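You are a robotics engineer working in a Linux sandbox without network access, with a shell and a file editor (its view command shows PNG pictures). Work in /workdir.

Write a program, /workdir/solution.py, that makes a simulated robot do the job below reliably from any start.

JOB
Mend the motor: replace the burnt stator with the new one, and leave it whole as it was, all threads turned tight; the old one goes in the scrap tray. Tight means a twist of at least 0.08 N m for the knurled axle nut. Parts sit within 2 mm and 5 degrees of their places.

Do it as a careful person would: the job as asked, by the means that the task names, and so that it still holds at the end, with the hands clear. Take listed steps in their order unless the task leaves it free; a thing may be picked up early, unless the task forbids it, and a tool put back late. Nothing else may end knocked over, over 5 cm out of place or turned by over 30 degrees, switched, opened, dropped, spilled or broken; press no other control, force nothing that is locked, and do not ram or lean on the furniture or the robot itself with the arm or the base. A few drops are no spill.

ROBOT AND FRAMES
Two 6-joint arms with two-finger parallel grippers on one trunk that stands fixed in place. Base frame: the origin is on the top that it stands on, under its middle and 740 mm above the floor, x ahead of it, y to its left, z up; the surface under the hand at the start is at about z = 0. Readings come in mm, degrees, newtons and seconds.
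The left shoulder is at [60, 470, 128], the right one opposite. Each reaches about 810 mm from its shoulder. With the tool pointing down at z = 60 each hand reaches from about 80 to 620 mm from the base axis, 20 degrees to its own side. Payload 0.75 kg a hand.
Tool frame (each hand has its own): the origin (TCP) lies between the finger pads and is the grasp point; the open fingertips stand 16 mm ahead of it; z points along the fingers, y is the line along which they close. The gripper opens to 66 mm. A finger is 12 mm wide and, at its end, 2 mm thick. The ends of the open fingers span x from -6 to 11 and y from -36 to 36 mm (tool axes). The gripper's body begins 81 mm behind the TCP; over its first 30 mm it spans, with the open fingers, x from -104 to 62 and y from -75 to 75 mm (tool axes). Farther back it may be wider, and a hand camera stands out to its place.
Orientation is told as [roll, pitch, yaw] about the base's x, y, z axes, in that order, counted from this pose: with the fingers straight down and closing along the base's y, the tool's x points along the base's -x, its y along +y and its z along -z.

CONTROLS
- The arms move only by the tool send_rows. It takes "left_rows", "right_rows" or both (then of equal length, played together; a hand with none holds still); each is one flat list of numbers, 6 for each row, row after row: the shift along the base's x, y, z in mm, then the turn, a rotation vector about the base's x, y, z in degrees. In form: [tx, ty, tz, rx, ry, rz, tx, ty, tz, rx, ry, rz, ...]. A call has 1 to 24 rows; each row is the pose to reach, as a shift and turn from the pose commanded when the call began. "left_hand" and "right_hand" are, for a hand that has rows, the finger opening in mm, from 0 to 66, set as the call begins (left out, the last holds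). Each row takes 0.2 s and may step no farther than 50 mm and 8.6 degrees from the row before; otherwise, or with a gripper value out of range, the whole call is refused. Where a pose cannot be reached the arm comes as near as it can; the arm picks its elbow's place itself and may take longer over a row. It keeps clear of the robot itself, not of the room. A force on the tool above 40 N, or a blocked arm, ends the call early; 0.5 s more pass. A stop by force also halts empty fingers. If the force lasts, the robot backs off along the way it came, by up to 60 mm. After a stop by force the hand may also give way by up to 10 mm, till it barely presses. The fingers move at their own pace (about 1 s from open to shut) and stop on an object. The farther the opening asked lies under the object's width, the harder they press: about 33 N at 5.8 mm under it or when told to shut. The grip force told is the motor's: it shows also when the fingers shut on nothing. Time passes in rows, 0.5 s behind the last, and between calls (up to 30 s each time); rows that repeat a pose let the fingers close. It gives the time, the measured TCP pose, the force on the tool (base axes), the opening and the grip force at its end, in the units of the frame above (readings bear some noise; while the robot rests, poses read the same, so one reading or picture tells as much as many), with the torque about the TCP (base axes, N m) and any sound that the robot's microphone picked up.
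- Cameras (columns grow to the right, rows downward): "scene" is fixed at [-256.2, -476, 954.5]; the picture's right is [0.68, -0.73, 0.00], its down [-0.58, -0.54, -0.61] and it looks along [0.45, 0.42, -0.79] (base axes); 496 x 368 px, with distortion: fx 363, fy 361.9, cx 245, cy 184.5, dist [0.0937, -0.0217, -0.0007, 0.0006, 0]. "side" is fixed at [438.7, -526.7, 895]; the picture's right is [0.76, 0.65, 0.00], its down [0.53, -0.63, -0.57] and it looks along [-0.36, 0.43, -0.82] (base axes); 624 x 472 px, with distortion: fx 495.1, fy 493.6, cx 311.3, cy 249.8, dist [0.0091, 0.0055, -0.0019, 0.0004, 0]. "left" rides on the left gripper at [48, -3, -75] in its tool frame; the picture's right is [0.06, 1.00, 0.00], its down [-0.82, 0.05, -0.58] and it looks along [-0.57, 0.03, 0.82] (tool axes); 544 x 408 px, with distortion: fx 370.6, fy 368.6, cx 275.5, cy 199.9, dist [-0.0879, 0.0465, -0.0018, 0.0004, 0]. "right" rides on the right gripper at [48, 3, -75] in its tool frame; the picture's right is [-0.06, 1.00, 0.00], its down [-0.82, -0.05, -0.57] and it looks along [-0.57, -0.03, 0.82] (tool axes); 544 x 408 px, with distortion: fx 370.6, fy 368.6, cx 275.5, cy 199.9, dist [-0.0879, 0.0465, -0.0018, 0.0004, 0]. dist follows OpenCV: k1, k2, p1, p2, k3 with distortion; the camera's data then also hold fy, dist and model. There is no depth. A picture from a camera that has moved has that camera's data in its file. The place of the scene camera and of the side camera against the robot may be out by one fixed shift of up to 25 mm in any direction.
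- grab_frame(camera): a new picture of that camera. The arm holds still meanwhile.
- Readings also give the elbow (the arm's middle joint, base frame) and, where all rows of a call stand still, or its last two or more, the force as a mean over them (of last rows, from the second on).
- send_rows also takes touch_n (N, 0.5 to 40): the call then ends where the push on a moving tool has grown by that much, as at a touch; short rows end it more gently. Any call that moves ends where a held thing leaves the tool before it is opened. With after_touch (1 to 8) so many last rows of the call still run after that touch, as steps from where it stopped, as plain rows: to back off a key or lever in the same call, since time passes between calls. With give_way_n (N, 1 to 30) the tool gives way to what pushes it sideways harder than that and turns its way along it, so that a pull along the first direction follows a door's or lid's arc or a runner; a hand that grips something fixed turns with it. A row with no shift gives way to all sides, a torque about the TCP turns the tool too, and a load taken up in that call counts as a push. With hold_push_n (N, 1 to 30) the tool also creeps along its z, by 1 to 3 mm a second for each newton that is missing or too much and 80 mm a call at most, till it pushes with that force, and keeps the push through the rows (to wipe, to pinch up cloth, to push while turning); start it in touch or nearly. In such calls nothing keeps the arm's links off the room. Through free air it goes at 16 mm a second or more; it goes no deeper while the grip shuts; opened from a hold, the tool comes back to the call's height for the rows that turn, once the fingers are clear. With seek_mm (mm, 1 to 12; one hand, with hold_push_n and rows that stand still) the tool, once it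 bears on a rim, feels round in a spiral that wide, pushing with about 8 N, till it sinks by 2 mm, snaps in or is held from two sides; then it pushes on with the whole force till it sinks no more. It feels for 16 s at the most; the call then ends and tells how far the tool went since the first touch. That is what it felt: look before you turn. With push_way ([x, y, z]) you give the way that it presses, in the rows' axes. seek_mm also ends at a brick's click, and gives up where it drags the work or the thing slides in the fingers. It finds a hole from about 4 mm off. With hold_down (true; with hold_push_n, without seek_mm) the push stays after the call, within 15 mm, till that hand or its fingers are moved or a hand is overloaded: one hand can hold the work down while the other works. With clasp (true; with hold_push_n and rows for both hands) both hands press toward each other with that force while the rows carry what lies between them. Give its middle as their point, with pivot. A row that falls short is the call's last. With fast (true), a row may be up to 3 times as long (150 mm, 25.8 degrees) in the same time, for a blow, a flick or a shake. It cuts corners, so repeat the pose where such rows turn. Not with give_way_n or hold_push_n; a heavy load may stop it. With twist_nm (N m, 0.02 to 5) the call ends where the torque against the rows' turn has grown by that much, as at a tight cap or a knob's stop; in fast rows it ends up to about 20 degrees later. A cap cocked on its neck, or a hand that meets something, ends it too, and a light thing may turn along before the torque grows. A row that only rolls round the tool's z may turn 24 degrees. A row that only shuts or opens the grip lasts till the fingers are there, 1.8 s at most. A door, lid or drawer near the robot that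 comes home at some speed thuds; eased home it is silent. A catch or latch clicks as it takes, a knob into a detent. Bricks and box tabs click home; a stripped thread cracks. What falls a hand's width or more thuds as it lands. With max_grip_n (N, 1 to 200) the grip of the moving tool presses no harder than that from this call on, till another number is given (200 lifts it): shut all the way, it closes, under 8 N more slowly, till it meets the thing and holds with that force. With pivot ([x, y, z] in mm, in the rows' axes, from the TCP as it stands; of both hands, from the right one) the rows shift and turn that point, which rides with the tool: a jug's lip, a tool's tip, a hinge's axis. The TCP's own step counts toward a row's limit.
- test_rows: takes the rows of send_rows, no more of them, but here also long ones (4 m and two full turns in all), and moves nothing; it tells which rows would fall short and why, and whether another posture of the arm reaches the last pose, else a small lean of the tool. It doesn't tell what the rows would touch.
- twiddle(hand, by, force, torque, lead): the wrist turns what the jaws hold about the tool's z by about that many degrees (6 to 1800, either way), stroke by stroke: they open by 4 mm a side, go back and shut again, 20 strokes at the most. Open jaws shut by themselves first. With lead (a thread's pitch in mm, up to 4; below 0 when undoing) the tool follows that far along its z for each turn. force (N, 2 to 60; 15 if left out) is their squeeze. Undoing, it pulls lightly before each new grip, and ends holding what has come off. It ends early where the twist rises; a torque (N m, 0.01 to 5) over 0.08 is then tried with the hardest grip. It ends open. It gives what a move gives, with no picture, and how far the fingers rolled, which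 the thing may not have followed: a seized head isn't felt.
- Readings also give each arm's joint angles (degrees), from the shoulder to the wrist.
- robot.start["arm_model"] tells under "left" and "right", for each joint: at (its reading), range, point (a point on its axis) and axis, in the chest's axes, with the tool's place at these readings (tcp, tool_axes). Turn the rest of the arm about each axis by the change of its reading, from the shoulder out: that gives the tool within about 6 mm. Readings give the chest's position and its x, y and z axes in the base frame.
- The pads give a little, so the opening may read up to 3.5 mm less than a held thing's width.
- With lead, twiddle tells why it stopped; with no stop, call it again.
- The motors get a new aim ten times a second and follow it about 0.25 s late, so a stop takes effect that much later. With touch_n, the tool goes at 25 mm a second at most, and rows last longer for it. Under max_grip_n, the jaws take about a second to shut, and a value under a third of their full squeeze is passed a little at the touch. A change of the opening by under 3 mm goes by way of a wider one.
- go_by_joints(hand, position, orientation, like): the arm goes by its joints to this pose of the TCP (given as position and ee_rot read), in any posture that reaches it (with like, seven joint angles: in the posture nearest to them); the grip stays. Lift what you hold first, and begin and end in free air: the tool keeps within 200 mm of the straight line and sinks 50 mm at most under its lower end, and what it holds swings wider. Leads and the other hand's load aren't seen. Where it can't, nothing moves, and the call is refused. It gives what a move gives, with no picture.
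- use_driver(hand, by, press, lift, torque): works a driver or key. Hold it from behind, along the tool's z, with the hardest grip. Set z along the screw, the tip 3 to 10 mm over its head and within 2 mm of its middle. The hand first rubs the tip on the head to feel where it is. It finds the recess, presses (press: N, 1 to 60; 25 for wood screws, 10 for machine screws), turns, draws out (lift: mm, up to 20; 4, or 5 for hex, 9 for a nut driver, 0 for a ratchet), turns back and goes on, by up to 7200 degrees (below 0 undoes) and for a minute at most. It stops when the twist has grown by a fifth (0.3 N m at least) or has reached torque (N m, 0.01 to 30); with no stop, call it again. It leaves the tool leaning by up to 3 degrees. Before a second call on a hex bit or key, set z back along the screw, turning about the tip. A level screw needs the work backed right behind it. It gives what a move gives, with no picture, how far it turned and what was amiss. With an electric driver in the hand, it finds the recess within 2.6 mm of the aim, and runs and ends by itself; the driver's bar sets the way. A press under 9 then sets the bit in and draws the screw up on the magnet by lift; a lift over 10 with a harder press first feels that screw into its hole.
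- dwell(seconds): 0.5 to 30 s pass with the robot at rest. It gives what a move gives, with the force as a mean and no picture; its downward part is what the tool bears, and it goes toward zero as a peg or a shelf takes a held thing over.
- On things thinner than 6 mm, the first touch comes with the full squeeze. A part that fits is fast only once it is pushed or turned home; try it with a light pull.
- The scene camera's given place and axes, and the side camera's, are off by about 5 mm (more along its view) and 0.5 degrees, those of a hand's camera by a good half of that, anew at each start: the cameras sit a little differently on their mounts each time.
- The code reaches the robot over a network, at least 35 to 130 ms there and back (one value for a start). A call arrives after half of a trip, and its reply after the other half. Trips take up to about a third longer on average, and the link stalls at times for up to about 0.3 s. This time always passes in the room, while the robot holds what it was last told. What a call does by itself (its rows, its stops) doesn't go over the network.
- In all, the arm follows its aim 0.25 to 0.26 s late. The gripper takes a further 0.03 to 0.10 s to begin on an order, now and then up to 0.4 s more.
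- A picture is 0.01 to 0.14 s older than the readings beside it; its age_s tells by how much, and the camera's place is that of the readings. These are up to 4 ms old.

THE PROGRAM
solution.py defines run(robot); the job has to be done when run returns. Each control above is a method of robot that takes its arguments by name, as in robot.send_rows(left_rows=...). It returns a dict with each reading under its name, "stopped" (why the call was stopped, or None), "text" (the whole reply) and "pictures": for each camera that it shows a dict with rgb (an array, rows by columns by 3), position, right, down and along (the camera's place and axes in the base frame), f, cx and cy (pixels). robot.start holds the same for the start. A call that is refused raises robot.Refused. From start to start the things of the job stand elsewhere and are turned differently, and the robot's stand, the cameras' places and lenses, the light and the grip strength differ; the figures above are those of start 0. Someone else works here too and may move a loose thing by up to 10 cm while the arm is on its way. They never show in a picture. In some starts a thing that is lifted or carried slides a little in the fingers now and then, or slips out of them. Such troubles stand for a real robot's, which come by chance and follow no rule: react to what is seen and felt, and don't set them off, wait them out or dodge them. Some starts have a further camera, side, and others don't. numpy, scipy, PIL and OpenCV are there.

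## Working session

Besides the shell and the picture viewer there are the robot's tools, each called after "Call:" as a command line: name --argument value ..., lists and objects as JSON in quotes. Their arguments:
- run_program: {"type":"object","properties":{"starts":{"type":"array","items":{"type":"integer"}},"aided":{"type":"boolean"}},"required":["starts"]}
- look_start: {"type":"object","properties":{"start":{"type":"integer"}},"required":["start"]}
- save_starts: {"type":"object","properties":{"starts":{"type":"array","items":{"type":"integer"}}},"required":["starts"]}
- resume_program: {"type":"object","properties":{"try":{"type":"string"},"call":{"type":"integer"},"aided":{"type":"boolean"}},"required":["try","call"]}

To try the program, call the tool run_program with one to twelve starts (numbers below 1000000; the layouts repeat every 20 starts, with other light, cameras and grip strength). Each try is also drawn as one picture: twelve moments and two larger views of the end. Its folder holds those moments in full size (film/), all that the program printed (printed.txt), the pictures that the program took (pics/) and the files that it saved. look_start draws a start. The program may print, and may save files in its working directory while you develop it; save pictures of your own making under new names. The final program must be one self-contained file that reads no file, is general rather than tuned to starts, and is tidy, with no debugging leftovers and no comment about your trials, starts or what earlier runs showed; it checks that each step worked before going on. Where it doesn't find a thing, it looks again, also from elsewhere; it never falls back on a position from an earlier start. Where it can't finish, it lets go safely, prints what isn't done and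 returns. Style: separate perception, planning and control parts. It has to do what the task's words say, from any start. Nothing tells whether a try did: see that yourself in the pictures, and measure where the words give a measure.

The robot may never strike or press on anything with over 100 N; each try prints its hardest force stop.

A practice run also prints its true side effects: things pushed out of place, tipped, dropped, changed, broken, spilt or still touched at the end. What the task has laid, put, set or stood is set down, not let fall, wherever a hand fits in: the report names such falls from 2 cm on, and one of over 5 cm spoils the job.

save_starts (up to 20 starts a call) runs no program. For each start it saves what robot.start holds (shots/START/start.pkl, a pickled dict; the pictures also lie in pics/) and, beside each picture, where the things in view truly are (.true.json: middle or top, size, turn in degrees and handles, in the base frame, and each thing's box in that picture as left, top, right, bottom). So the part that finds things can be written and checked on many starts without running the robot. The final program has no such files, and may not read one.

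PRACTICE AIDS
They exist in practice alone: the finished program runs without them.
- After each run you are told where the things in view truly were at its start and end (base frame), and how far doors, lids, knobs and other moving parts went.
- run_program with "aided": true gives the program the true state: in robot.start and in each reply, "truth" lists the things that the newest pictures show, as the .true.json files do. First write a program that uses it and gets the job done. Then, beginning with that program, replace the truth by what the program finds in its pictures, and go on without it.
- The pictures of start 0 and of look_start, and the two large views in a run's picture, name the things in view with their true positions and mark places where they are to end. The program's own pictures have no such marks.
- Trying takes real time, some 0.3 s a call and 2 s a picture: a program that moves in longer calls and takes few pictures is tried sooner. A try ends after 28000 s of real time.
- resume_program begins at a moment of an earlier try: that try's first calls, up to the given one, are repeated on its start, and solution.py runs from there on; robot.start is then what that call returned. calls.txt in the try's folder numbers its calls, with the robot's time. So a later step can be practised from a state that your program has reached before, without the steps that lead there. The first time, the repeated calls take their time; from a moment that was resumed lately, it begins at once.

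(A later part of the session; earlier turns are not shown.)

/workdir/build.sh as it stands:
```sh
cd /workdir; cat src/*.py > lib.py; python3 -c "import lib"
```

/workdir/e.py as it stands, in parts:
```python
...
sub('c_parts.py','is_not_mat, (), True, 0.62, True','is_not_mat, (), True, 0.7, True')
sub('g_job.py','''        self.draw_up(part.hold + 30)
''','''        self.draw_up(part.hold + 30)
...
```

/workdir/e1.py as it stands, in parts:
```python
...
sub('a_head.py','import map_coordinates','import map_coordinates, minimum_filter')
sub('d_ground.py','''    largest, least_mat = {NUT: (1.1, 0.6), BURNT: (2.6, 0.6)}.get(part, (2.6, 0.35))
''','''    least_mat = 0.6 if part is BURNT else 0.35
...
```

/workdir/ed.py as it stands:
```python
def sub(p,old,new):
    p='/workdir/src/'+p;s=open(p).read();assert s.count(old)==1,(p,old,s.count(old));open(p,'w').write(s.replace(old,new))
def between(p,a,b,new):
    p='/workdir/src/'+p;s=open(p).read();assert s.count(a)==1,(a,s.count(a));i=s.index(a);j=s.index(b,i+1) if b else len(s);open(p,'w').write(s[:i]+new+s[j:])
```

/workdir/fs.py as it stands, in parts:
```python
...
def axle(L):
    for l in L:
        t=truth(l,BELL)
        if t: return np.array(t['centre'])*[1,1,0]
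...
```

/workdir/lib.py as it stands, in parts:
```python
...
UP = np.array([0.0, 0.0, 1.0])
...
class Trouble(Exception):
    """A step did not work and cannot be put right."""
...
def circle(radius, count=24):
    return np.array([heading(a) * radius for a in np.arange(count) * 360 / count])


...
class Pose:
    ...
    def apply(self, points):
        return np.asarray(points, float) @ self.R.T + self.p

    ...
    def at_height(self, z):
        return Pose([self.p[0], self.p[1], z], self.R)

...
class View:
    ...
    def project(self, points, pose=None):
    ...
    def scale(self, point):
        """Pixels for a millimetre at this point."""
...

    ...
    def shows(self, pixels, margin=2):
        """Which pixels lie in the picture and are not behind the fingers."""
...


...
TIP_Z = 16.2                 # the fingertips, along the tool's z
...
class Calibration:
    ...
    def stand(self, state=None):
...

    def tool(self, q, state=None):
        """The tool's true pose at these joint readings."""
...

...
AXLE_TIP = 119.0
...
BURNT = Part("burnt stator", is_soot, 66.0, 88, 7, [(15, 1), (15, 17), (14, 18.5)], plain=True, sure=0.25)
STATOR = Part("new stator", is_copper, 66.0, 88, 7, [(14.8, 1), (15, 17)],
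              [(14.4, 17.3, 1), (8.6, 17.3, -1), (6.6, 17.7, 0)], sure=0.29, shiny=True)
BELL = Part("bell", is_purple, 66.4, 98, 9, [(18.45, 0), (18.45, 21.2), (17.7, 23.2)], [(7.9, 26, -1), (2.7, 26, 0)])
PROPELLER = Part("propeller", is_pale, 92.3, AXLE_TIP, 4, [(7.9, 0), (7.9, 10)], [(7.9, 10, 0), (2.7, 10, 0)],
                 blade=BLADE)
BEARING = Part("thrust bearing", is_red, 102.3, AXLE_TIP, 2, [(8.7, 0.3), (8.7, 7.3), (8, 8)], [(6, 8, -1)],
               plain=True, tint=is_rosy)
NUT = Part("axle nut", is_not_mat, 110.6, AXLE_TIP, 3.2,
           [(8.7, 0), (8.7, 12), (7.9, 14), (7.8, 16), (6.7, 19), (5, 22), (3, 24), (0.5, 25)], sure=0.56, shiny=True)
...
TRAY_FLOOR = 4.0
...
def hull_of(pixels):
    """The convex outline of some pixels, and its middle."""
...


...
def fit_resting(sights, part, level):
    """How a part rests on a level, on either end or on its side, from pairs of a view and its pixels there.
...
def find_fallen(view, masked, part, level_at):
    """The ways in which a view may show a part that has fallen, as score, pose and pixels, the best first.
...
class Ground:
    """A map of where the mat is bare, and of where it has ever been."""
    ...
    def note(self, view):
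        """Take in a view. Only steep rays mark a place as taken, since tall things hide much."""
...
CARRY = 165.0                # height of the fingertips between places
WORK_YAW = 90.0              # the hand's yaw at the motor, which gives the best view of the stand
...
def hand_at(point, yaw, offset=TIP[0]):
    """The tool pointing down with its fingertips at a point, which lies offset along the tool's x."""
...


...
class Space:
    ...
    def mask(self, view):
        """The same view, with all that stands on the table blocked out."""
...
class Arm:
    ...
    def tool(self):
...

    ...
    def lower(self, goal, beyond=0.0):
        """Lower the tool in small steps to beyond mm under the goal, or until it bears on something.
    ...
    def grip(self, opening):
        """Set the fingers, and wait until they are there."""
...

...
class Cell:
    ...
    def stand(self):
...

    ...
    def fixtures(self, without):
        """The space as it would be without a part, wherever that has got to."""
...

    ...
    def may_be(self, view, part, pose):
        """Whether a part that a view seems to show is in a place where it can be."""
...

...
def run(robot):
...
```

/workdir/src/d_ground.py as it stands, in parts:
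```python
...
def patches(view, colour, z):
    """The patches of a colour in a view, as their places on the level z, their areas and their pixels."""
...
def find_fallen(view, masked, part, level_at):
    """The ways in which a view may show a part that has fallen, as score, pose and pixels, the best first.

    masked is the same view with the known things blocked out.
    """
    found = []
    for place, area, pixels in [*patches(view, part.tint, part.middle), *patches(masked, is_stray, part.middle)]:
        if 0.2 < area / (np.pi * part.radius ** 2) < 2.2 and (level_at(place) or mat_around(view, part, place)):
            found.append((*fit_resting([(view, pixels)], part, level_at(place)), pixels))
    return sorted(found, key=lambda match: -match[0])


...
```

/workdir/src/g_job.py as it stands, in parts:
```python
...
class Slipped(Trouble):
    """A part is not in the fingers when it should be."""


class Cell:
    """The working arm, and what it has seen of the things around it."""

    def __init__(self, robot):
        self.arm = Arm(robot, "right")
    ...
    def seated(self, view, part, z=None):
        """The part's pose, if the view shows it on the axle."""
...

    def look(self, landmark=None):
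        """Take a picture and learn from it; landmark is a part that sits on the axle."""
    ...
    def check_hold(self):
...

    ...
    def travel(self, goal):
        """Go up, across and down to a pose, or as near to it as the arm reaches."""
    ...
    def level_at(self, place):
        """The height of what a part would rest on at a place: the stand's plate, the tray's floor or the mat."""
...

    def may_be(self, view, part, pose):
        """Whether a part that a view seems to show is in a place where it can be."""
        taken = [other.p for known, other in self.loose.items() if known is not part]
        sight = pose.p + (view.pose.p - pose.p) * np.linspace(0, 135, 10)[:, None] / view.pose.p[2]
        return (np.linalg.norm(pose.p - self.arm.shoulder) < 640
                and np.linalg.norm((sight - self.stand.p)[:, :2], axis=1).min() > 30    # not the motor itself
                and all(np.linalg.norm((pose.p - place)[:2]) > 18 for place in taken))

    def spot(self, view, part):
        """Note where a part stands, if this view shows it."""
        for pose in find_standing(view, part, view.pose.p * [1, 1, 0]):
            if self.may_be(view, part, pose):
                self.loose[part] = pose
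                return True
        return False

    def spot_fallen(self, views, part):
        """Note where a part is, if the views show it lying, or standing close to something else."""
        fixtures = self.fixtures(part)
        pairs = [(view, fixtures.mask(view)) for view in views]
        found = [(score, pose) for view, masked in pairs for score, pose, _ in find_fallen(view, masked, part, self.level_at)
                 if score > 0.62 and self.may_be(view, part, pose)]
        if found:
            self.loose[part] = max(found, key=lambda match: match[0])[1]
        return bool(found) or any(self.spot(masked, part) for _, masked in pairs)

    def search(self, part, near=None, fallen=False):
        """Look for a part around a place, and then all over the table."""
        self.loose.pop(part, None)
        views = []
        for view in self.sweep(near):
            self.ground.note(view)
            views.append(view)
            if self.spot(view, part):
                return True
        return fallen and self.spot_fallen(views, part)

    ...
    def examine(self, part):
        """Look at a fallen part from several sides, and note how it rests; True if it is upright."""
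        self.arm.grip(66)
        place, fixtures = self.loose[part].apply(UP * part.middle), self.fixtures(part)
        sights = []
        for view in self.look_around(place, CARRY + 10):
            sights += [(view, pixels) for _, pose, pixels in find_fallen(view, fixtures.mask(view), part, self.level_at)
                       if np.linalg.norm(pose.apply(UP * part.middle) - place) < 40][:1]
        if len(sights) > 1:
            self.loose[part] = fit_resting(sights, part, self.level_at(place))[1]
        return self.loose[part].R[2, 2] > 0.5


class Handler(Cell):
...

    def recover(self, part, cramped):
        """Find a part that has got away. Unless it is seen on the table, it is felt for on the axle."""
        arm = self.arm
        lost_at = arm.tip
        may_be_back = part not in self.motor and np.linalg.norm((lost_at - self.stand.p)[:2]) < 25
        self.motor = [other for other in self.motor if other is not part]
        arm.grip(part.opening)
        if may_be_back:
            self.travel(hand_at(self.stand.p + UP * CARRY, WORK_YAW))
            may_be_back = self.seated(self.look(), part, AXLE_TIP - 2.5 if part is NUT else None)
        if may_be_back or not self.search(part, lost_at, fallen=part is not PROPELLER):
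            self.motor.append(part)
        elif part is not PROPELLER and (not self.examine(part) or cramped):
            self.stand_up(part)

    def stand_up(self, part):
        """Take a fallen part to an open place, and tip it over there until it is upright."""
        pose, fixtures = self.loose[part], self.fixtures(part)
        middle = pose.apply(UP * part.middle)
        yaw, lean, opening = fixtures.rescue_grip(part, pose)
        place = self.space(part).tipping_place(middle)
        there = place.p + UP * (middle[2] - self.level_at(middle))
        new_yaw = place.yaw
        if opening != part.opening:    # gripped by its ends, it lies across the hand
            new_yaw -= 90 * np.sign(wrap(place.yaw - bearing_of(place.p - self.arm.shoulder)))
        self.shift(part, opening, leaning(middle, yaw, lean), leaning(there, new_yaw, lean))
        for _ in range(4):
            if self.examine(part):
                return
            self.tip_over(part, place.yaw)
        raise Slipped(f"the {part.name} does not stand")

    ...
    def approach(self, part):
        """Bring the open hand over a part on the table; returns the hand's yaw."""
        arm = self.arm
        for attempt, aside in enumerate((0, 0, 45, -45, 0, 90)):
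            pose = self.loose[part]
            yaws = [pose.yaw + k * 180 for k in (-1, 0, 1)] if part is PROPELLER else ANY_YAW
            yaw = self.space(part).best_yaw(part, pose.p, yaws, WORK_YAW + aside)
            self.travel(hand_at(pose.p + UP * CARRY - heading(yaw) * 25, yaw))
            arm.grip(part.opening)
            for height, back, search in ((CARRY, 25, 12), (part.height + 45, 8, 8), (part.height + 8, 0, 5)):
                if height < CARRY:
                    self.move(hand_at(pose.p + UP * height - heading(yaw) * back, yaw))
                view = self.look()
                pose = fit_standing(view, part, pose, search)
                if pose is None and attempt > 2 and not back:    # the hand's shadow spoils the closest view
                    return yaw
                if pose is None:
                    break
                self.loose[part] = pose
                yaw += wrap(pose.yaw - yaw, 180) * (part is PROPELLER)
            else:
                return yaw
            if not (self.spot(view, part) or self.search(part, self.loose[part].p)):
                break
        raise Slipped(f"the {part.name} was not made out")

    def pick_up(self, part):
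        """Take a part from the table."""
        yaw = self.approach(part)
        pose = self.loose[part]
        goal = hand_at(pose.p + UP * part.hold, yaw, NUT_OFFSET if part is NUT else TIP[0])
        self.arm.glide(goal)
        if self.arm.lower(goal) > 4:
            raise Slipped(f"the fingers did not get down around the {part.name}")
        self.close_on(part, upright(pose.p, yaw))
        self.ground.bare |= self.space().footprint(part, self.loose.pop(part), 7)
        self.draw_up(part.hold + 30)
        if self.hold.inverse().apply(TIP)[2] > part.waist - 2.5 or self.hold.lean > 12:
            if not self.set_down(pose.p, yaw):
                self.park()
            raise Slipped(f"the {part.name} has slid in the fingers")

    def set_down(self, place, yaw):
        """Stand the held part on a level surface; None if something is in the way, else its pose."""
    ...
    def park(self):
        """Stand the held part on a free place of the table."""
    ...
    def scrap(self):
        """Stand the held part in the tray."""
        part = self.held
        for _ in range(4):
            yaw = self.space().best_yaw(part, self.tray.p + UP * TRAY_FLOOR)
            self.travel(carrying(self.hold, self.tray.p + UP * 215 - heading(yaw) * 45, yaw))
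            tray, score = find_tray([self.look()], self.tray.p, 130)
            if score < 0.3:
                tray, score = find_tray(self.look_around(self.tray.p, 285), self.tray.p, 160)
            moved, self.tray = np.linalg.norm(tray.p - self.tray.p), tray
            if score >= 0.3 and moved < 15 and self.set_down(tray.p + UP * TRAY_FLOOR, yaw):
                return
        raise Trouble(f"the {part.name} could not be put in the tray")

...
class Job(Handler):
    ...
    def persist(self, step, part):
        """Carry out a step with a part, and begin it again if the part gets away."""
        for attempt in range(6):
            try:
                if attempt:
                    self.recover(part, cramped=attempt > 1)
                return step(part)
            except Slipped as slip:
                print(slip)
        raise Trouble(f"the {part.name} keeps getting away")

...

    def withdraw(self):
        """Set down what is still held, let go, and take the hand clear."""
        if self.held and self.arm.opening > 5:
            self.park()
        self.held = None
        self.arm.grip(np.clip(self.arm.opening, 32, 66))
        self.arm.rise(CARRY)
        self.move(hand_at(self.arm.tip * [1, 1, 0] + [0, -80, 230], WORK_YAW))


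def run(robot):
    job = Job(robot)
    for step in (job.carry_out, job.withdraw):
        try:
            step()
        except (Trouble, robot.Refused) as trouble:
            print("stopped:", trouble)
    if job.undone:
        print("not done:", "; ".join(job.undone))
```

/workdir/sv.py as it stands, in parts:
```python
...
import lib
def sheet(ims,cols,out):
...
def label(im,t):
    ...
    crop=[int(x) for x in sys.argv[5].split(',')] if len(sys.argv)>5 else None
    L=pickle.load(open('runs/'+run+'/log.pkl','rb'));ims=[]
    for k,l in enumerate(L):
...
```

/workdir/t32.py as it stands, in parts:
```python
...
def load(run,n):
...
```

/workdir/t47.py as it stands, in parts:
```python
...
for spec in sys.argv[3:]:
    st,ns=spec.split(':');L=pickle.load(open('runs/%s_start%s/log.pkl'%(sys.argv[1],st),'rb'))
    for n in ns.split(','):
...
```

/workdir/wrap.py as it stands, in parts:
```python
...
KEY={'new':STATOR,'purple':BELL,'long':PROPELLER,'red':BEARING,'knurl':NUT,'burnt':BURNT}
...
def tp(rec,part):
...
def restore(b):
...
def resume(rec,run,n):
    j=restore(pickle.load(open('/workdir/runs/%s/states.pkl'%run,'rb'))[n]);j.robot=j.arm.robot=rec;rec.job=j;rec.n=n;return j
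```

```bash
cd /workdir && cat > t49.py <<'E'
import pickle,cv2,numpy as np,sys
import wrap as W
from lib import *
from sv import sheet,label
ims=[]
for spec in sys.argv[2:]:
    st,n,name=spec.split(':');n=int(n);run='runs/%s_start%s'%(sys.argv[1],st);part=W.KEY[name]
    L=pickle.load(open(run+'/log.pkl','rb'));S=pickle.load(open(run+'/states.pkl','rb'))
    i=[l['n'] for l in L].index(n);j=W.restore(S[max(k for k in S if k<n)])
    G=Ground()
    for l in L[:i+6]:
        l['view'].rgb=l['view'].rgb.astype(np.float32)
        if not l['held']: G.note(l['view'])
    j.ground=G;j.loose.pop(part,None);j.motor=[p for p in j.motor if p is not part];j.held=None
    print({k.name:p.p.round() for k,p in j.loose.items()},j.tray.p,j.stand.p)
    F=j.fixtures(part);rows=[]
    for l in L[i:i+6]:
        v=l['view'];m=F.mask(v);im=v.rgb.copy();im[m.blocked]*=.6;im=im.astype(np.uint8).copy();top=0
        for sc,pose,px in find_fallen(v,m,part,j.level_at):
            ok=j.may_be(v,part,pose);print(l['n'],round(sc,2),pose.p.round(),round(pose.R[2,2]),ok);top=max(top,sc*ok)
            cv2.polylines(im,[np.int32(hull_of(px)[0])],True,(255,255,0) if ok else (255,0,255),1);cv2.putText(im,'%.2f'%sc,tuple(int(x) for x in px[0]),0,.45,(255,255,0),1)
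        rows.append((top,label(im,st+' %d'%l['n'])))
    ims+=[r[1] for r in sorted(rows,key=lambda r:-r[0])[:3]]
sheet(ims,3,'v/a.png')
E
python3 t49.py 034 3:365:new 6:129:knurl 9:273:knurl
```

```text
{'axle nut': array([ 157., -229.,    0.]), 'thrust bearing': array([ 209., -193.,   -0.]), 'propeller': array([  75., -212.,   -0.]), 'bell': array([ 355., -282.,   -0.])} [ 242.7 -310.3    0. ] [152.6  29.3   0. ]
365 0.69 [154.  47.   6.] 1 False
365 0.19 [305. 176.  15.] 0 False
365 0.17 [281. -21.  15.] 0 True
369 0.74 [ 244. -319.   22.] -1 True
369 0.42 [ 529. -264.   18.] -1 True
369 0.37 [  88. -296.   15.] 0 True
369 0.23 [171.  24.  21.] 0 False
369 0.19 [468.  28.  15.] 0 False
369 0.14 [ 354. -172.   15.] 0 True
373 0.81 [ 242. -315.   22.] -1 True
373 0.65 [  74. -309.   15.] 0 True
373 0.59 [  86. -177.   15.] 0 True
373 0.33 [  14. -299.   15.] 0 True
373 0.24 [ -62. -291.   15.] 0 True
373 0.23 [174.  21.  21.] 0 False
373 0.22 [312. 179.  15.] 0 False
377 0.65 [ 209. -206.   15.] 0 False
377 0.63 [ 241. -316.   19.] 0 True
377 0.58 [  77. -172.   15.] 0 True
377 0.31 [184.  21.  21.] 0 True
377 0.19 [ 353. -147.   15.] 0 True
377 0.17 [300. 154.  15.] 0 False
377 0.1 [ -71. -228.   15.] 0 True
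380 0.64 [  93. -172.   15.] 0 True
380 0.64 [ 206. -202.   15.] 0 False
380 0.56 [-66. 128.  15.] 0 True
380 0.53 [ 254. -120.   15.] 0 True
380 0.42 [157.  35.  21.] 0 False
380 0.14 [296. 134.  15.] 0 False
380 0.08 [ -71. -108.   15.] 0 True
383 0.62 [  55. -219.   15.] 0 True
383 0.59 [  90. -165.   15.] 0 True
383 0.54 [ 286. -127.   15.] 0 True
383 0.26 [173.  17.  21.] 0 False
{'new stator': array([ 162., -192.,   -0.])} [ 172.2 -326.4    0. ] [148.3 -24.8   0. ]
129 0.42 [ 203. -128.    0.] 1 True
129 0.42 [ 203. -128.    0.] 1 True
129 0.31 [312. 237.   9.] 0 False
129 0.24 [ 296. -214.    9.] 0 True
129 0.2 [280. 111.   9.] 0 True
129 0.19 [288. -98.   9.] 0 True
129 0.18 [ 291. -151.    9.] 0 True
129 0.18 [286.  -3.   9.] 0 True
133 0.62 [314. 297.   9.] 0 False
133 0.38 [ 330. -228.    9.] 0 True
133 0.27 [297. 234.   9.] 0 False
133 0.26 [ 395. -224.    9.] 0 True
133 0.25 [288.  16.   0.] 1 True
133 0.24 [ 449. -221.    9.] 0 True
133 0.1 [ 126. -315.    9.] 0 True
137 0.53 [ 203. -130.    0.] 1 True
137 0.24 [ -66. -281.    9.] 0 True
137 0.15 [ 164. -260.    9.] 0 True
137 0.13 [ 291. -114.    0.] 1 True
137 0.13 [282.  70.   0.] 1 True
137 0.13 [278. 122.  -0.] 1 True
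137 0.11 [284.  13.  -0.] 1 True
137 0.11 [ 365. -210.    9.] 0 True
141 0.43 [ 203. -130.    0.] 1 True
141 0.43 [ 203. -130.    0.] 1 True
141 0.31 [ 324. -215.    9.] 0 True
141 0.23 [275.  90.   9.] 0 True
141 0.23 [279.  28.   9.] 0 True
141 0.16 [-68. 329.   0.] 1 False
141 0.11 [ 154. -262.    0.] 1 True
141 0.08 [ 200. -264.    0.] 1 True
144 0.69 [ 303. -221.    9.] 0 True
144 0.55 [ 171. -188.    9.] 0 False
144 0.41 [ 203. -129.    0.] 1 True
144 0.41 [ 203. -129.    0.] 1 True
144 0.26 [272. 140.   9.] 0 False
144 0.26 [275.  91.   9.] 0 True
144 0.25 [278.  34.   9.] 0 True
144 0.22 [ 284. -107.    0.] 1 True
144 0.21 [ 289. -168.    9.] 0 True
144 0.1 [-68. 235.   0.] 1 False
147 0.39 [ 204. -127.    0.] 1 True
147 0.39 [ 204. -127.    0.] 1 True
147 0.16 [283.  96.   0.] 1 True
147 0.15 [286.  -1.   9.] 0 True
{'new stator': array([218., -96.,  -0.])} [ 131.1 -189.4    0. ] [156.2  33.2   0. ]
273 0.65 [238. -94.   9.] 0 True
273 0.47 [97. -6.  9.] 0 True
273 0.23 [-19. -38.   0.] 1 True
273 0.2 [262.  17.   0.] 1 True
273 0.19 [271. -36.   0.] 1 True
273 0.16 [250.  91.   9.] 0 True
273 0.13 [ 127. -138.    9.] 0 True
277 0.66 [ 243. -107.    9.] 0 True
277 0.57 [229. -91.   9.] 0 False
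277 0.48 [ 165. -135.    9.] 0 True
281 0.84 [238. -92.   9.] 0 True
281 0.51 [94. 57.  9.] 0 True
281 0.33 [-60. -66.   9.] 0 True
281 0.24 [ -53. -382.    9.] 0 True
281 0.21 [ -58. -324.    9.] 0 True
281 0.19 [ 128. -139.    9.] 0 True
281 0.14 [ 390. -272.    9.] 0 True
281 0.0 [ 468. -292.   -0.] 1 True
285 0.26 [243. 105.  -0.] 1 True
285 0.23 [ 303. -237.    9.] 0 True
285 0.22 [ 281. -128.    9.] 0 True
285 0.16 [ 129. -137.    9.] 0 True
285 0.12 [ 192. -182.    9.] 0 True
288 0.73 [238. -94.   9.] 0 True
288 0.51 [ -3. -50.   0.] 1 True
288 0.31 [247. 101.   9.] 0 True
288 0.31 [302. 170.   9.] 0 False
288 0.28 [ 277. -114.    0.] 1 True
288 0.24 [ 291. -164.    9.] 0 True
288 0.19 [ 152. -142.    9.] 0 True
288 0.16 [ -66. -115.    9.] 0 True
288 0.12 [ 192. -174.    0.] 1 True
291 0.77 [240. -94.   9.] 0 True
291 0.54 [377. 601.   9.] 0 False
291 0.54 [377. 601.   9.] 0 False
291 0.38 [ -57. -168.    9.] 0 True
291 0.2 [ 148. -139.    9.] 0 True
291 0.15 [252.  94.   9.] 0 True
```

View /workdir/v/a.png

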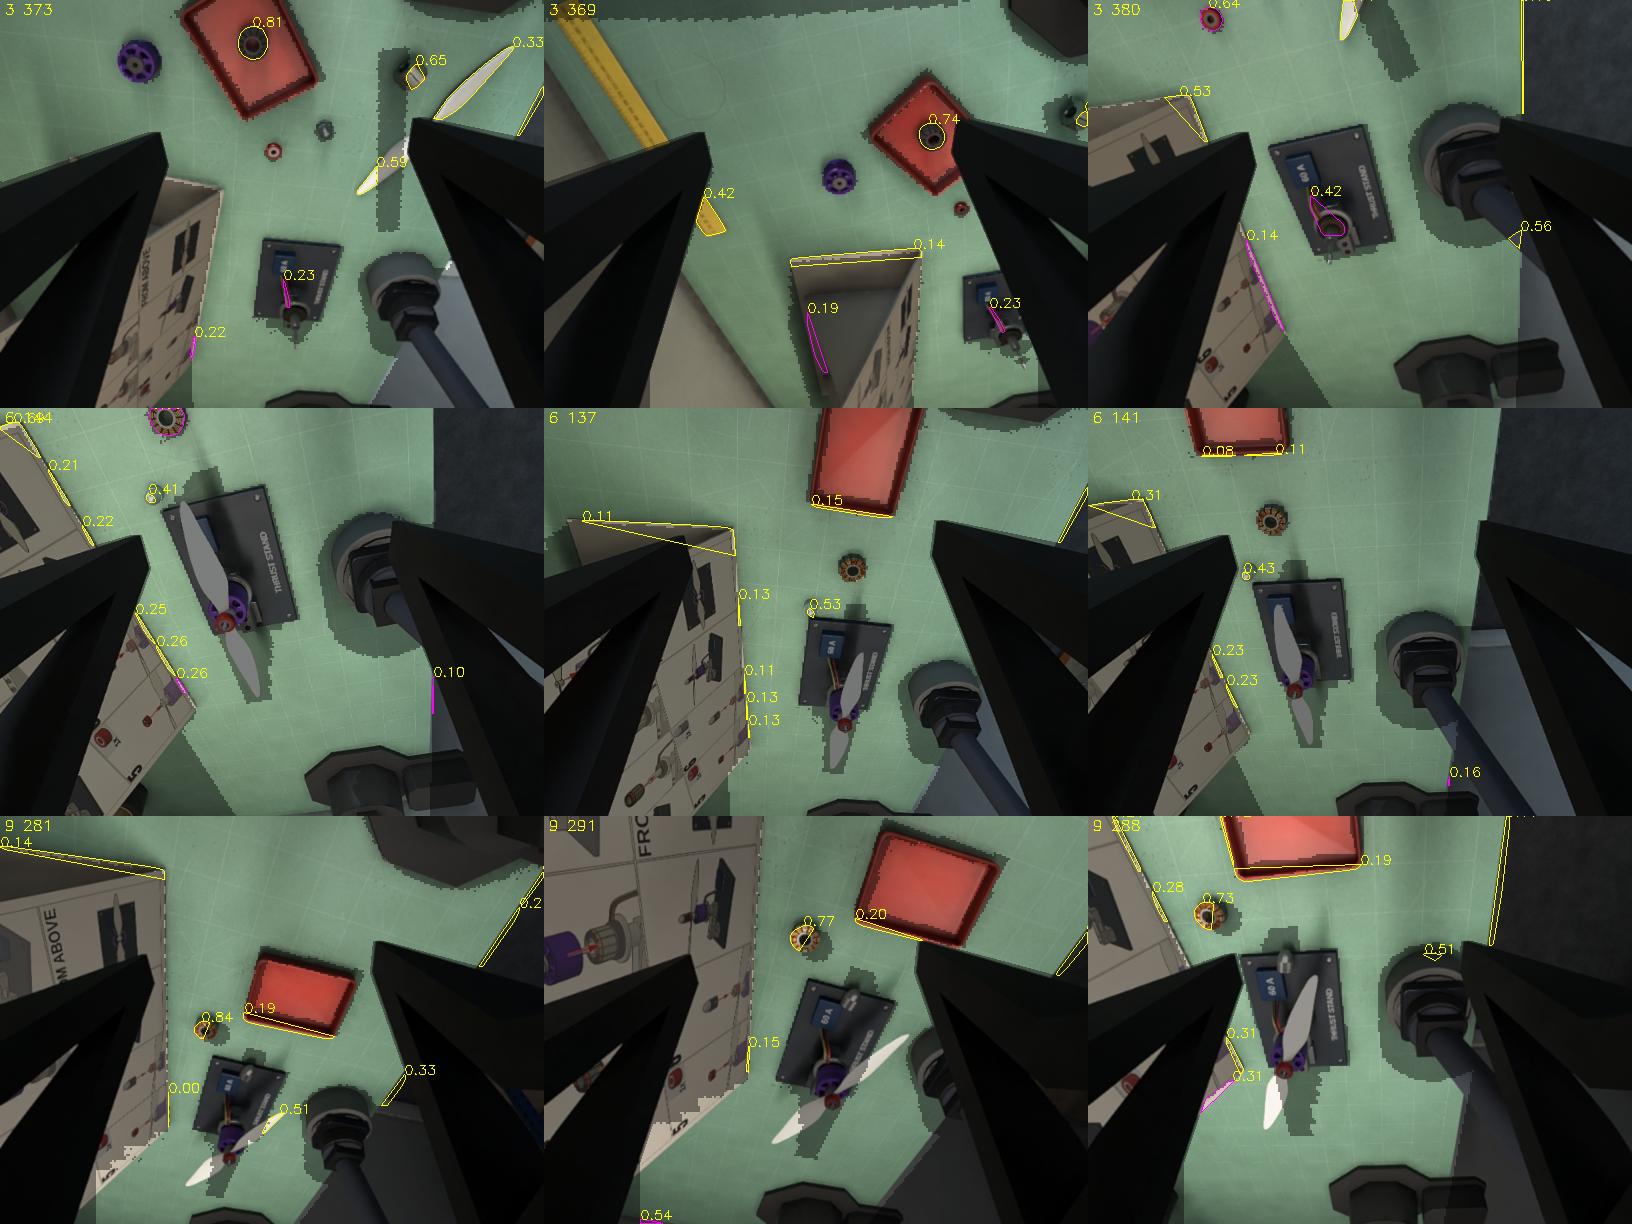

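```bash
cd /workdir && python3 - <<'E'
from ed import *
sub('g_job.py','''    """A part is not in the fingers when it should be."""

''','''    """A part is not in the fingers when it should be."""


class Hemmed(Slipped):
    """A part cannot be taken from straight above where it is."""

''')
sub('g_job.py','np.linalg.norm(pose.p - self.arm.shoulder) < 640','np.linalg.norm(pose.p - self.arm.shoulder) < 620')
between('g_job.py','    def spot_fallen(self, views, part):','    def search(self','''    def spot_fallen(self, views, part):
        """Note where a part is, if the views show it lying, or standing close to something else."""
        for other in self.loose.keys() - {BURNT}:    # they may have been moved since they were put down
            any(self.spot(view, other) for view in views)
        fixtures = self.fixtures(part)
        found = [(score - 0.3, pose) for view in views for score, pose, _ in find_fallen(view, fixtures.mask(view), part, self.level_at)
                 if score > 0.3 and self.may_be(view, part, pose)]
        support = [own + sum(score for score, other in found if np.linalg.norm(other.p - pose.p) < 30) for own, pose in found]
        if max(support, default=0) < 0.6:
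            return False
        self.loose[part] = found[np.argmax(support)][1]
        return True

''')
sub('g_job.py','''            sights += [(view, pixels) for _, pose, pixels in find_fallen(view, fixtures.mask(view), part, self.level_at)
                       if np.linalg.norm(pose.apply(UP * part.middle) - place) < 40][:1]
        if len(sights) > 1:
            self.loose[part] = fit_resting(sights, part, self.level_at(place))[1]
        return self.loose[part].R[2, 2] > 0.5
''','''            sights += [(view, pixels) for score, pose, pixels in find_fallen(view, fixtures.mask(view), part, self.level_at)
                       if score > 0.3 and np.linalg.norm(pose.apply(UP * part.middle) - place) < 40][:1]
        if len(sights) > 1:
            self.loose[part] = fit_resting(sights, part, self.level_at(place))[1]
        elif self.loose[part].R[2, 2] < 0.5:
            self.ground.once_bare &= np.linalg.norm(self.ground.points - place, axis=-1) > 30
            raise Slipped(f"the {part.name} is not where it seemed to lie")
        return self.loose[part].R[2, 2] > 0.5
''')
between('g_job.py','    def recover(self, part, cramped):','    def stand_up(self','''    def recover(self, part, hemmed, again):
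        """Find a part that has got away. Unless it is seen on the table, it is felt for on the axle."""
        arm = self.arm
        lost_at = arm.tip
        over_axle = np.linalg.norm((lost_at - self.stand.p)[:2]) < 25
        back = over_axle and part not in self.motor
        self.motor = [other for other in self.motor if other is not part]
        arm.grip(part.opening)
        if back:
            self.travel(hand_at(self.stand.p + UP * CARRY, WORK_YAW))
            back = self.seated(self.look(), part, AXLE_TIP - 2.5 if part is NUT else None)
        if back or not self.search(part, lost_at, fallen=part is not PROPELLER and (again or not over_axle)):
            self.motor.append(part)
        elif part is not PROPELLER and (not self.examine(part) or hemmed):
            self.stand_up(part)

''')
sub('g_job.py','raise Slipped(f"the {part.name} was not made out")','raise Hemmed(f"the {part.name} was not made out")')
sub('g_job.py','''        if self.arm.lower(goal) > 4:
            raise Slipped(''','''        if self.arm.lower(goal) > 4:
            raise Hemmed(''')
between('g_job.py','        for attempt in range(6):\n            try:','        raise Trouble(f"the {part.name} keeps','''        hemmed = False
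        for attempt in range(6):
            try:
                if attempt:
                    self.recover(part, hemmed, again=attempt > 1)
                return step(part)
            except Slipped as slip:
                hemmed = isinstance(slip, Hemmed)
                print(slip)
''')
sub('g_job.py','''            if score >= 0.3 and moved < 15 and self.set_down(tray.p + UP * TRAY_FLOOR, yaw):
                return
''','''            pose = score >= 0.3 and moved < 15 and self.set_down(tray.p + UP * TRAY_FLOOR, yaw)
            if pose:
                self.loose[part] = pose
                return
''')
E
sh build.sh
sed -i 's/j.ground=G;j.loose.pop(part,None)/j.ground=G\n        if BURNT not in j.motor and part is not BURNT: j.loose[BURNT]=upright(j.tray.p+UP*4)\n        j.loose.pop(part,None)/' t48.py
timeout 570 python3 t48.py 034 | grep -v "standing hit"
```

```text
034_start0 226 bell true ([199.0, -14.0, 19.0], 90) found ([199.0, -16.0, 18.0], 90) 6.6s
034_start0 649 bell true ([174.0, -286.0, 19.0], 90) found ([172.0, -287.0, 18.0], 90) 4.8s
034_start1 132 axle nut true ([298.0, -33.0, 9.0], 90) found ([301.0, -33.0, 9.0], 90) 4.5s
034_start1 164 axle nut true ([298.0, -33.0, 9.0], 90) found ([300.0, -32.0, 9.0], 90) 3.6s
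034_start1 196 axle nut true ([298.0, -33.0, 9.0], 90) found ([302.0, -49.0, 9.0], 90) 5.2s
034_start1 229 axle nut true ([298.0, -33.0, 9.0], 90) found ([303.0, -55.0, 9.0], 90) 4.1s
034_start1 261 axle nut true ([298.0, -33.0, 9.0], 90) found ([300.0, -32.0, 9.0], 90) 4.4s
034_start11 167 thrust bearing true ([79.0, -223.0, 13.0], 90) found False 4.2s
034_start2 281 bell true ([417.0, -876.0, -727.0], 0) found False 9.5s
034_start2 320 bell true ([417.0, -876.0, -727.0], 0) found False 8.8s
034_start2 355 bell true ([417.0, -876.0, -727.0], 0) found ([203.0, -101.0, 18.0], 90) 6.9s
034_start2 390 bell true ([417.0, -876.0, -727.0], 0) found ([203.0, -101.0, 18.0], 90) 5.8s
034_start2 426 bell true ([417.0, -876.0, -727.0], 0) found ([203.0, -102.0, 18.0], 90) 3.4s
034_start3 365 new stator true ([87.0, -303.0, 15.0], 90) found ([89.0, -303.0, 15.0], 90) 11.5s
034_start3 425 new stator true ([87.0, -303.0, 15.0], 90) found ([87.0, -301.0, 15.0], 90) 7.8s
034_start3 448 new stator true ([87.0, -303.0, 15.0], 90) found ([89.0, -301.0, 15.0], 90) 5.6s
034_start3 491 new stator true ([87.0, -303.0, 15.0], 90) found ([215.0, -203.0, 15.0], 90) 4.4s
034_start3 568 new stator true ([87.0, -303.0, 15.0], 90) found ([86.0, -301.0, 15.0], 90) 2.0s
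034_start5 349 bell true ([9.0, -75.0, 19.0], 90) found ([14.0, -73.0, 18.0], 90) 9.5s
034_start5 395 bell true ([9.0, -75.0, 19.0], 90) found ([12.0, -70.0, 18.0], 90) 9.1s
034_start5 441 bell true ([9.0, -75.0, 19.0], 90) found ([13.0, -71.0, 18.0], 90) 5.7s
034_start5 488 bell true ([9.0, -75.0, 19.0], 90) found ([12.0, -71.0, 18.0], 90) 5.8s
034_start5 534 bell true ([9.0, -75.0, 19.0], 90) found ([12.0, -70.0, 18.0], 90) 3.6s
034_start6 129 axle nut true ([213.0, -123.0, 12.0], 0) found ([213.0, -125.0, 12.0], 0) 4.9s
034_start6 162 axle nut true ([213.0, -123.0, 12.0], 0) found ([214.0, -125.0, 12.0], 0) 5.0s
034_start6 197 axle nut true ([213.0, -123.0, 12.0], 0) found ([169.0, -185.0, 9.0], 90) 6.2s
034_start6 229 axle nut true ([213.0, -123.0, 12.0], 0) found ([213.0, -124.0, 12.0], 0) 4.8s
034_start6 263 axle nut true ([213.0, -123.0, 12.0], 0) found ([169.0, -185.0, 9.0], 90) 4.6s
034_start7 136 axle nut true ([145.0, -205.0, 13.0], 90) found ([143.0, -205.0, 13.0], 90) 5.0s
034_start7 170 axle nut true ([145.0, -205.0, 13.0], 90) found ([145.0, -206.0, 13.0], 90) 2.8s
034_start7 203 axle nut true ([145.0, -205.0, 13.0], 90) found ([144.0, -205.0, 13.0], 90) 3.0s
034_start7 246 axle nut true ([143.0, -231.0, 13.0], 90) found ([137.0, -228.0, 13.0], 90) 4.4s
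034_start7 281 axle nut true ([143.0, -231.0, 13.0], 90) found ([138.0, -229.0, 13.0], 90) 4.0s
034_start9 137 axle nut true ([159.0, -53.0, 19.0], 90) found False 3.9s
034_start9 170 axle nut true ([159.0, -53.0, 19.0], 90) found ([-61.0, -103.0, 9.0], 90) 2.4s
034_start9 220 axle nut true ([159.0, -53.0, 19.0], 90) found ([186.0, -57.0, 15.0], 90) 3.1s
034_start9 273 axle nut true ([159.0, -53.0, 19.0], 90) found False 2.5s
034_start9 311 axle nut true ([159.0, -53.0, 19.0], 90) found ([179.0, -145.0, 9.0], 90) 2.1s
```

```bash
cd /workdir && python3 - <<'E'
from ed import *
between('g_job.py','        taken = [other.p for known','    def spot(self','''        place = pose.apply(UP * part.middle) * [1, 1, 0]
        sight = place + (view.pose.p - place) * np.linspace(0, 135, 10)[:, None] / view.pose.p[2]
        return (np.linalg.norm(place - self.arm.shoulder) < 620
                and np.linalg.norm((sight - self.stand.p)[:, :2], axis=1).min() > 30    # not the motor itself
                and all(np.linalg.norm((place - there.p)[:2]) > other.radius + 6
                        for other, there in self.loose.items() if other is not part))

''')
sub('d_ground.py','''    for place, area, pixels in [*patches(view, part.tint, part.middle), *patches(masked, is_stray, part.middle)]:
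''','''    strays = patches(masked, is_stray, part.middle) if part.shiny else []
    for place, area, pixels in [*patches(view, part.tint, part.middle), *strays]:
''')
E
sh build.sh
timeout 570 python3 t48.py 034 | grep -v "standing hit" | cut -c10-
```

```text
0 226 bell true ([199.0, -14.0, 19.0], 90) found ([201.0, -17.0, 18.0], 90) 5.2s
0 649 bell true ([174.0, -286.0, 19.0], 90) found ([172.0, -287.0, 18.0], 90) 4.9s
1 132 axle nut true ([298.0, -33.0, 9.0], 90) found ([301.0, -33.0, 9.0], 90) 3.8s
1 164 axle nut true ([298.0, -33.0, 9.0], 90) found ([300.0, -32.0, 9.0], 90) 5.0s
1 196 axle nut true ([298.0, -33.0, 9.0], 90) found ([302.0, -49.0, 9.0], 90) 4.7s
1 229 axle nut true ([298.0, -33.0, 9.0], 90) found ([303.0, -55.0, 9.0], 90) 6.3s
1 261 axle nut true ([298.0, -33.0, 9.0], 90) found ([300.0, -32.0, 9.0], 90) 6.7s
11 167 thrust bearing true ([79.0, -223.0, 13.0], 90) found False 3.1s
2 281 bell true ([417.0, -876.0, -727.0], 0) found False 7.0s
2 320 bell true ([417.0, -876.0, -727.0], 0) found False 10.5s
2 355 bell true ([417.0, -876.0, -727.0], 0) found False 10.6s
2 390 bell true ([417.0, -876.0, -727.0], 0) found False 6.4s
2 426 bell true ([417.0, -876.0, -727.0], 0) found False 3.8s
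3 365 new stator true ([87.0, -303.0, 15.0], 90) found ([89.0, -303.0, 15.0], 90) 8.6s
3 425 new stator true ([87.0, -303.0, 15.0], 90) found ([87.0, -301.0, 15.0], 90) 10.4s
3 448 new stator true ([87.0, -303.0, 15.0], 90) found ([89.0, -301.0, 15.0], 90) 7.8s
3 491 new stator true ([87.0, -303.0, 15.0], 90) found ([215.0, -203.0, 15.0], 90) 5.4s
3 568 new stator true ([87.0, -303.0, 15.0], 90) found ([86.0, -301.0, 15.0], 90) 2.1s
5 349 bell true ([9.0, -75.0, 19.0], 90) found ([14.0, -73.0, 18.0], 90) 7.4s
5 395 bell true ([9.0, -75.0, 19.0], 90) found ([12.0, -70.0, 18.0], 90) 9.2s
5 441 bell true ([9.0, -75.0, 19.0], 90) found ([13.0, -71.0, 18.0], 90) 10.1s
5 488 bell true ([9.0, -75.0, 19.0], 90) found ([12.0, -71.0, 18.0], 90) 5.4s
5 534 bell true ([9.0, -75.0, 19.0], 90) found ([12.0, -70.0, 18.0], 90) 4.4s
6 129 axle nut true ([213.0, -123.0, 12.0], 0) found ([213.0, -125.0, 12.0], 0) 4.5s
6 162 axle nut true ([213.0, -123.0, 12.0], 0) found ([214.0, -125.0, 12.0], 0) 4.5s
6 197 axle nut true ([213.0, -123.0, 12.0], 0) found ([169.0, -185.0, 9.0], 90) 4.3s
6 229 axle nut true ([213.0, -123.0, 12.0], 0) found ([213.0, -124.0, 12.0], 0) 6.8s
6 263 axle nut true ([213.0, -123.0, 12.0], 0) found ([169.0, -185.0, 9.0], 90) 4.4s
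7 136 axle nut true ([145.0, -205.0, 13.0], 90) found ([143.0, -205.0, 13.0], 90) 4.3s
7 170 axle nut true ([145.0, -205.0, 13.0], 90) found ([145.0, -206.0, 13.0], 90) 4.4s
7 203 axle nut true ([145.0, -205.0, 13.0], 90) found ([144.0, -205.0, 13.0], 90) 5.6s
7 246 axle nut true ([143.0, -231.0, 13.0], 90) found ([137.0, -228.0, 13.0], 90) 6.5s
7 281 axle nut true ([143.0, -231.0, 13.0], 90) found ([138.0, -229.0, 13.0], 90) 4.2s
9 137 axle nut true ([159.0, -53.0, 19.0], 90) found False 2.4s
9 170 axle nut true ([159.0, -53.0, 19.0], 90) found ([-61.0, -103.0, 9.0], 90) 2.3s
9 220 axle nut true ([159.0, -53.0, 19.0], 90) found ([186.0, -57.0, 15.0], 90) 3.0s
9 273 axle nut true ([159.0, -53.0, 19.0], 90) found False 3.1s
9 311 axle nut true ([159.0, -53.0, 19.0], 90) found ([179.0, -145.0, 9.0], 90) 3.0s
```

```bash
cd /workdir && cat > t46.py <<'E'
# false-fallen rate on standing parts, from logged approach views
import pickle,cv2,numpy as np,sys,glob,collections
import wrap as W
from lib import *
from multiprocessing import Pool
def one(run):
    L=pickle.load(open(run+'/log.pkl','rb'));out=[]
    axle=next((np.array(t['centre'])*[1,1,0] for l in L for t in l['truth'] or [] if t['name'][:5]=='purpl' and t['centre'][2]>60),None)
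    for l in L:
        if 'stand' not in l or l['held'] or axle is None: continue
        v=l['view']
        if not 230<v.pose.p[2]<300: continue
        v.rgb=v.rgb.astype(np.float32)
        class r: truth=l['truth']
        for part in (NUT,BEARING,BELL,STATOR,BURNT):
            t=W.tp(r,part)
            if not t or t['centre'][2]>20: continue
            c=np.array(t['centre'])+(l['stand'].p-axle)
            if np.linalg.norm((c-v.pose.p)[:2])>100 or not v.shows(v.project(c+circle(25))).all(): continue
            import copy
            m=copy.copy(v);yy,xx=np.mgrid[:v.height,:v.width];px=v.project(c);m.blocked=v.blocked|(np.hypot(xx-px[0],yy-px[1])>45*v.scale(c))
            f=[k for k in find_fallen(m,m,part,lambda p:4*(part is BURNT)) if np.linalg.norm((k[1].p-c)[:2])<25]
            out.append((part.name,run[5:],l['n'],t['tilt'],f[0][1].R[2,2] if f else None,f[0][0] if f else 0,np.linalg.norm((f[0][1].p-c)[:2]) if f else 0))
    return out
if __name__=='__main__':
    R=sum(Pool(2).map(one,[r for r in sorted(glob.glob('runs/02[89]*')) if glob.glob(r+'/log.pkl')]),[])
    for p in set(r[0] for r in R):
        X=[r for r in R if r[0]==p];print(p,len(X),collections.Counter(None if r[4] is None else round(r[4]) for r in X),'score',np.percentile([r[5] for r in X],[0,5,50]).round(2).tolist(),'err',np.percentile([r[6] for r in X],[50,100]))
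        print([(r[1],r[2],r[4] and round(r[4]),round(float(r[5]),2)) for r in X if r[4] is None or r[4]<.5][:8])
E
timeout 500 python3 t46.py
```

```text
axle nut 17 Counter({1: 16, None: 1}) score [0.0, 0.25, 0.42] err [2.4 5.2]
[('029_start91', 425, None, 0.0)]
bell 15 Counter({1: 14, 0: 1}) score [0.88, 0.88, 0.9] err [ 3.  17.3]
[('029_start98', 318, 0, 0.88)]
new stator 16 Counter({1: 16}) score [0.84, 0.84, 0.86] err [1.3 2.8]
[]
thrust bearing 19 Counter({1: 19}) score [0.87, 0.88, 0.93] err [3.3 5.2]
[]
```

```bash
cd /workdir && python3 - <<'E'
from ed import *
between('g_job.py','    def withdraw(self):','        self.arm.grip(np.clip','''    def put_aside(self):
        """Set down what is still held."""
        self.check_hold()
        if self.held:
            self.park()

    def withdraw(self):
        """Let go, and take the hand clear. A part that found no place is lowered till it rests."""
        if self.held:
            self.arm.lower(self.arm.tool.at_height(TIP_Z))
        self.held = None
''')
sub('g_job.py','for step in (job.carry_out, job.withdraw):','for step in (job.carry_out, job.put_aside, job.withdraw):')
E
sh build.sh; cp inj_exp.py solution.py
```

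```text
(no output)
```

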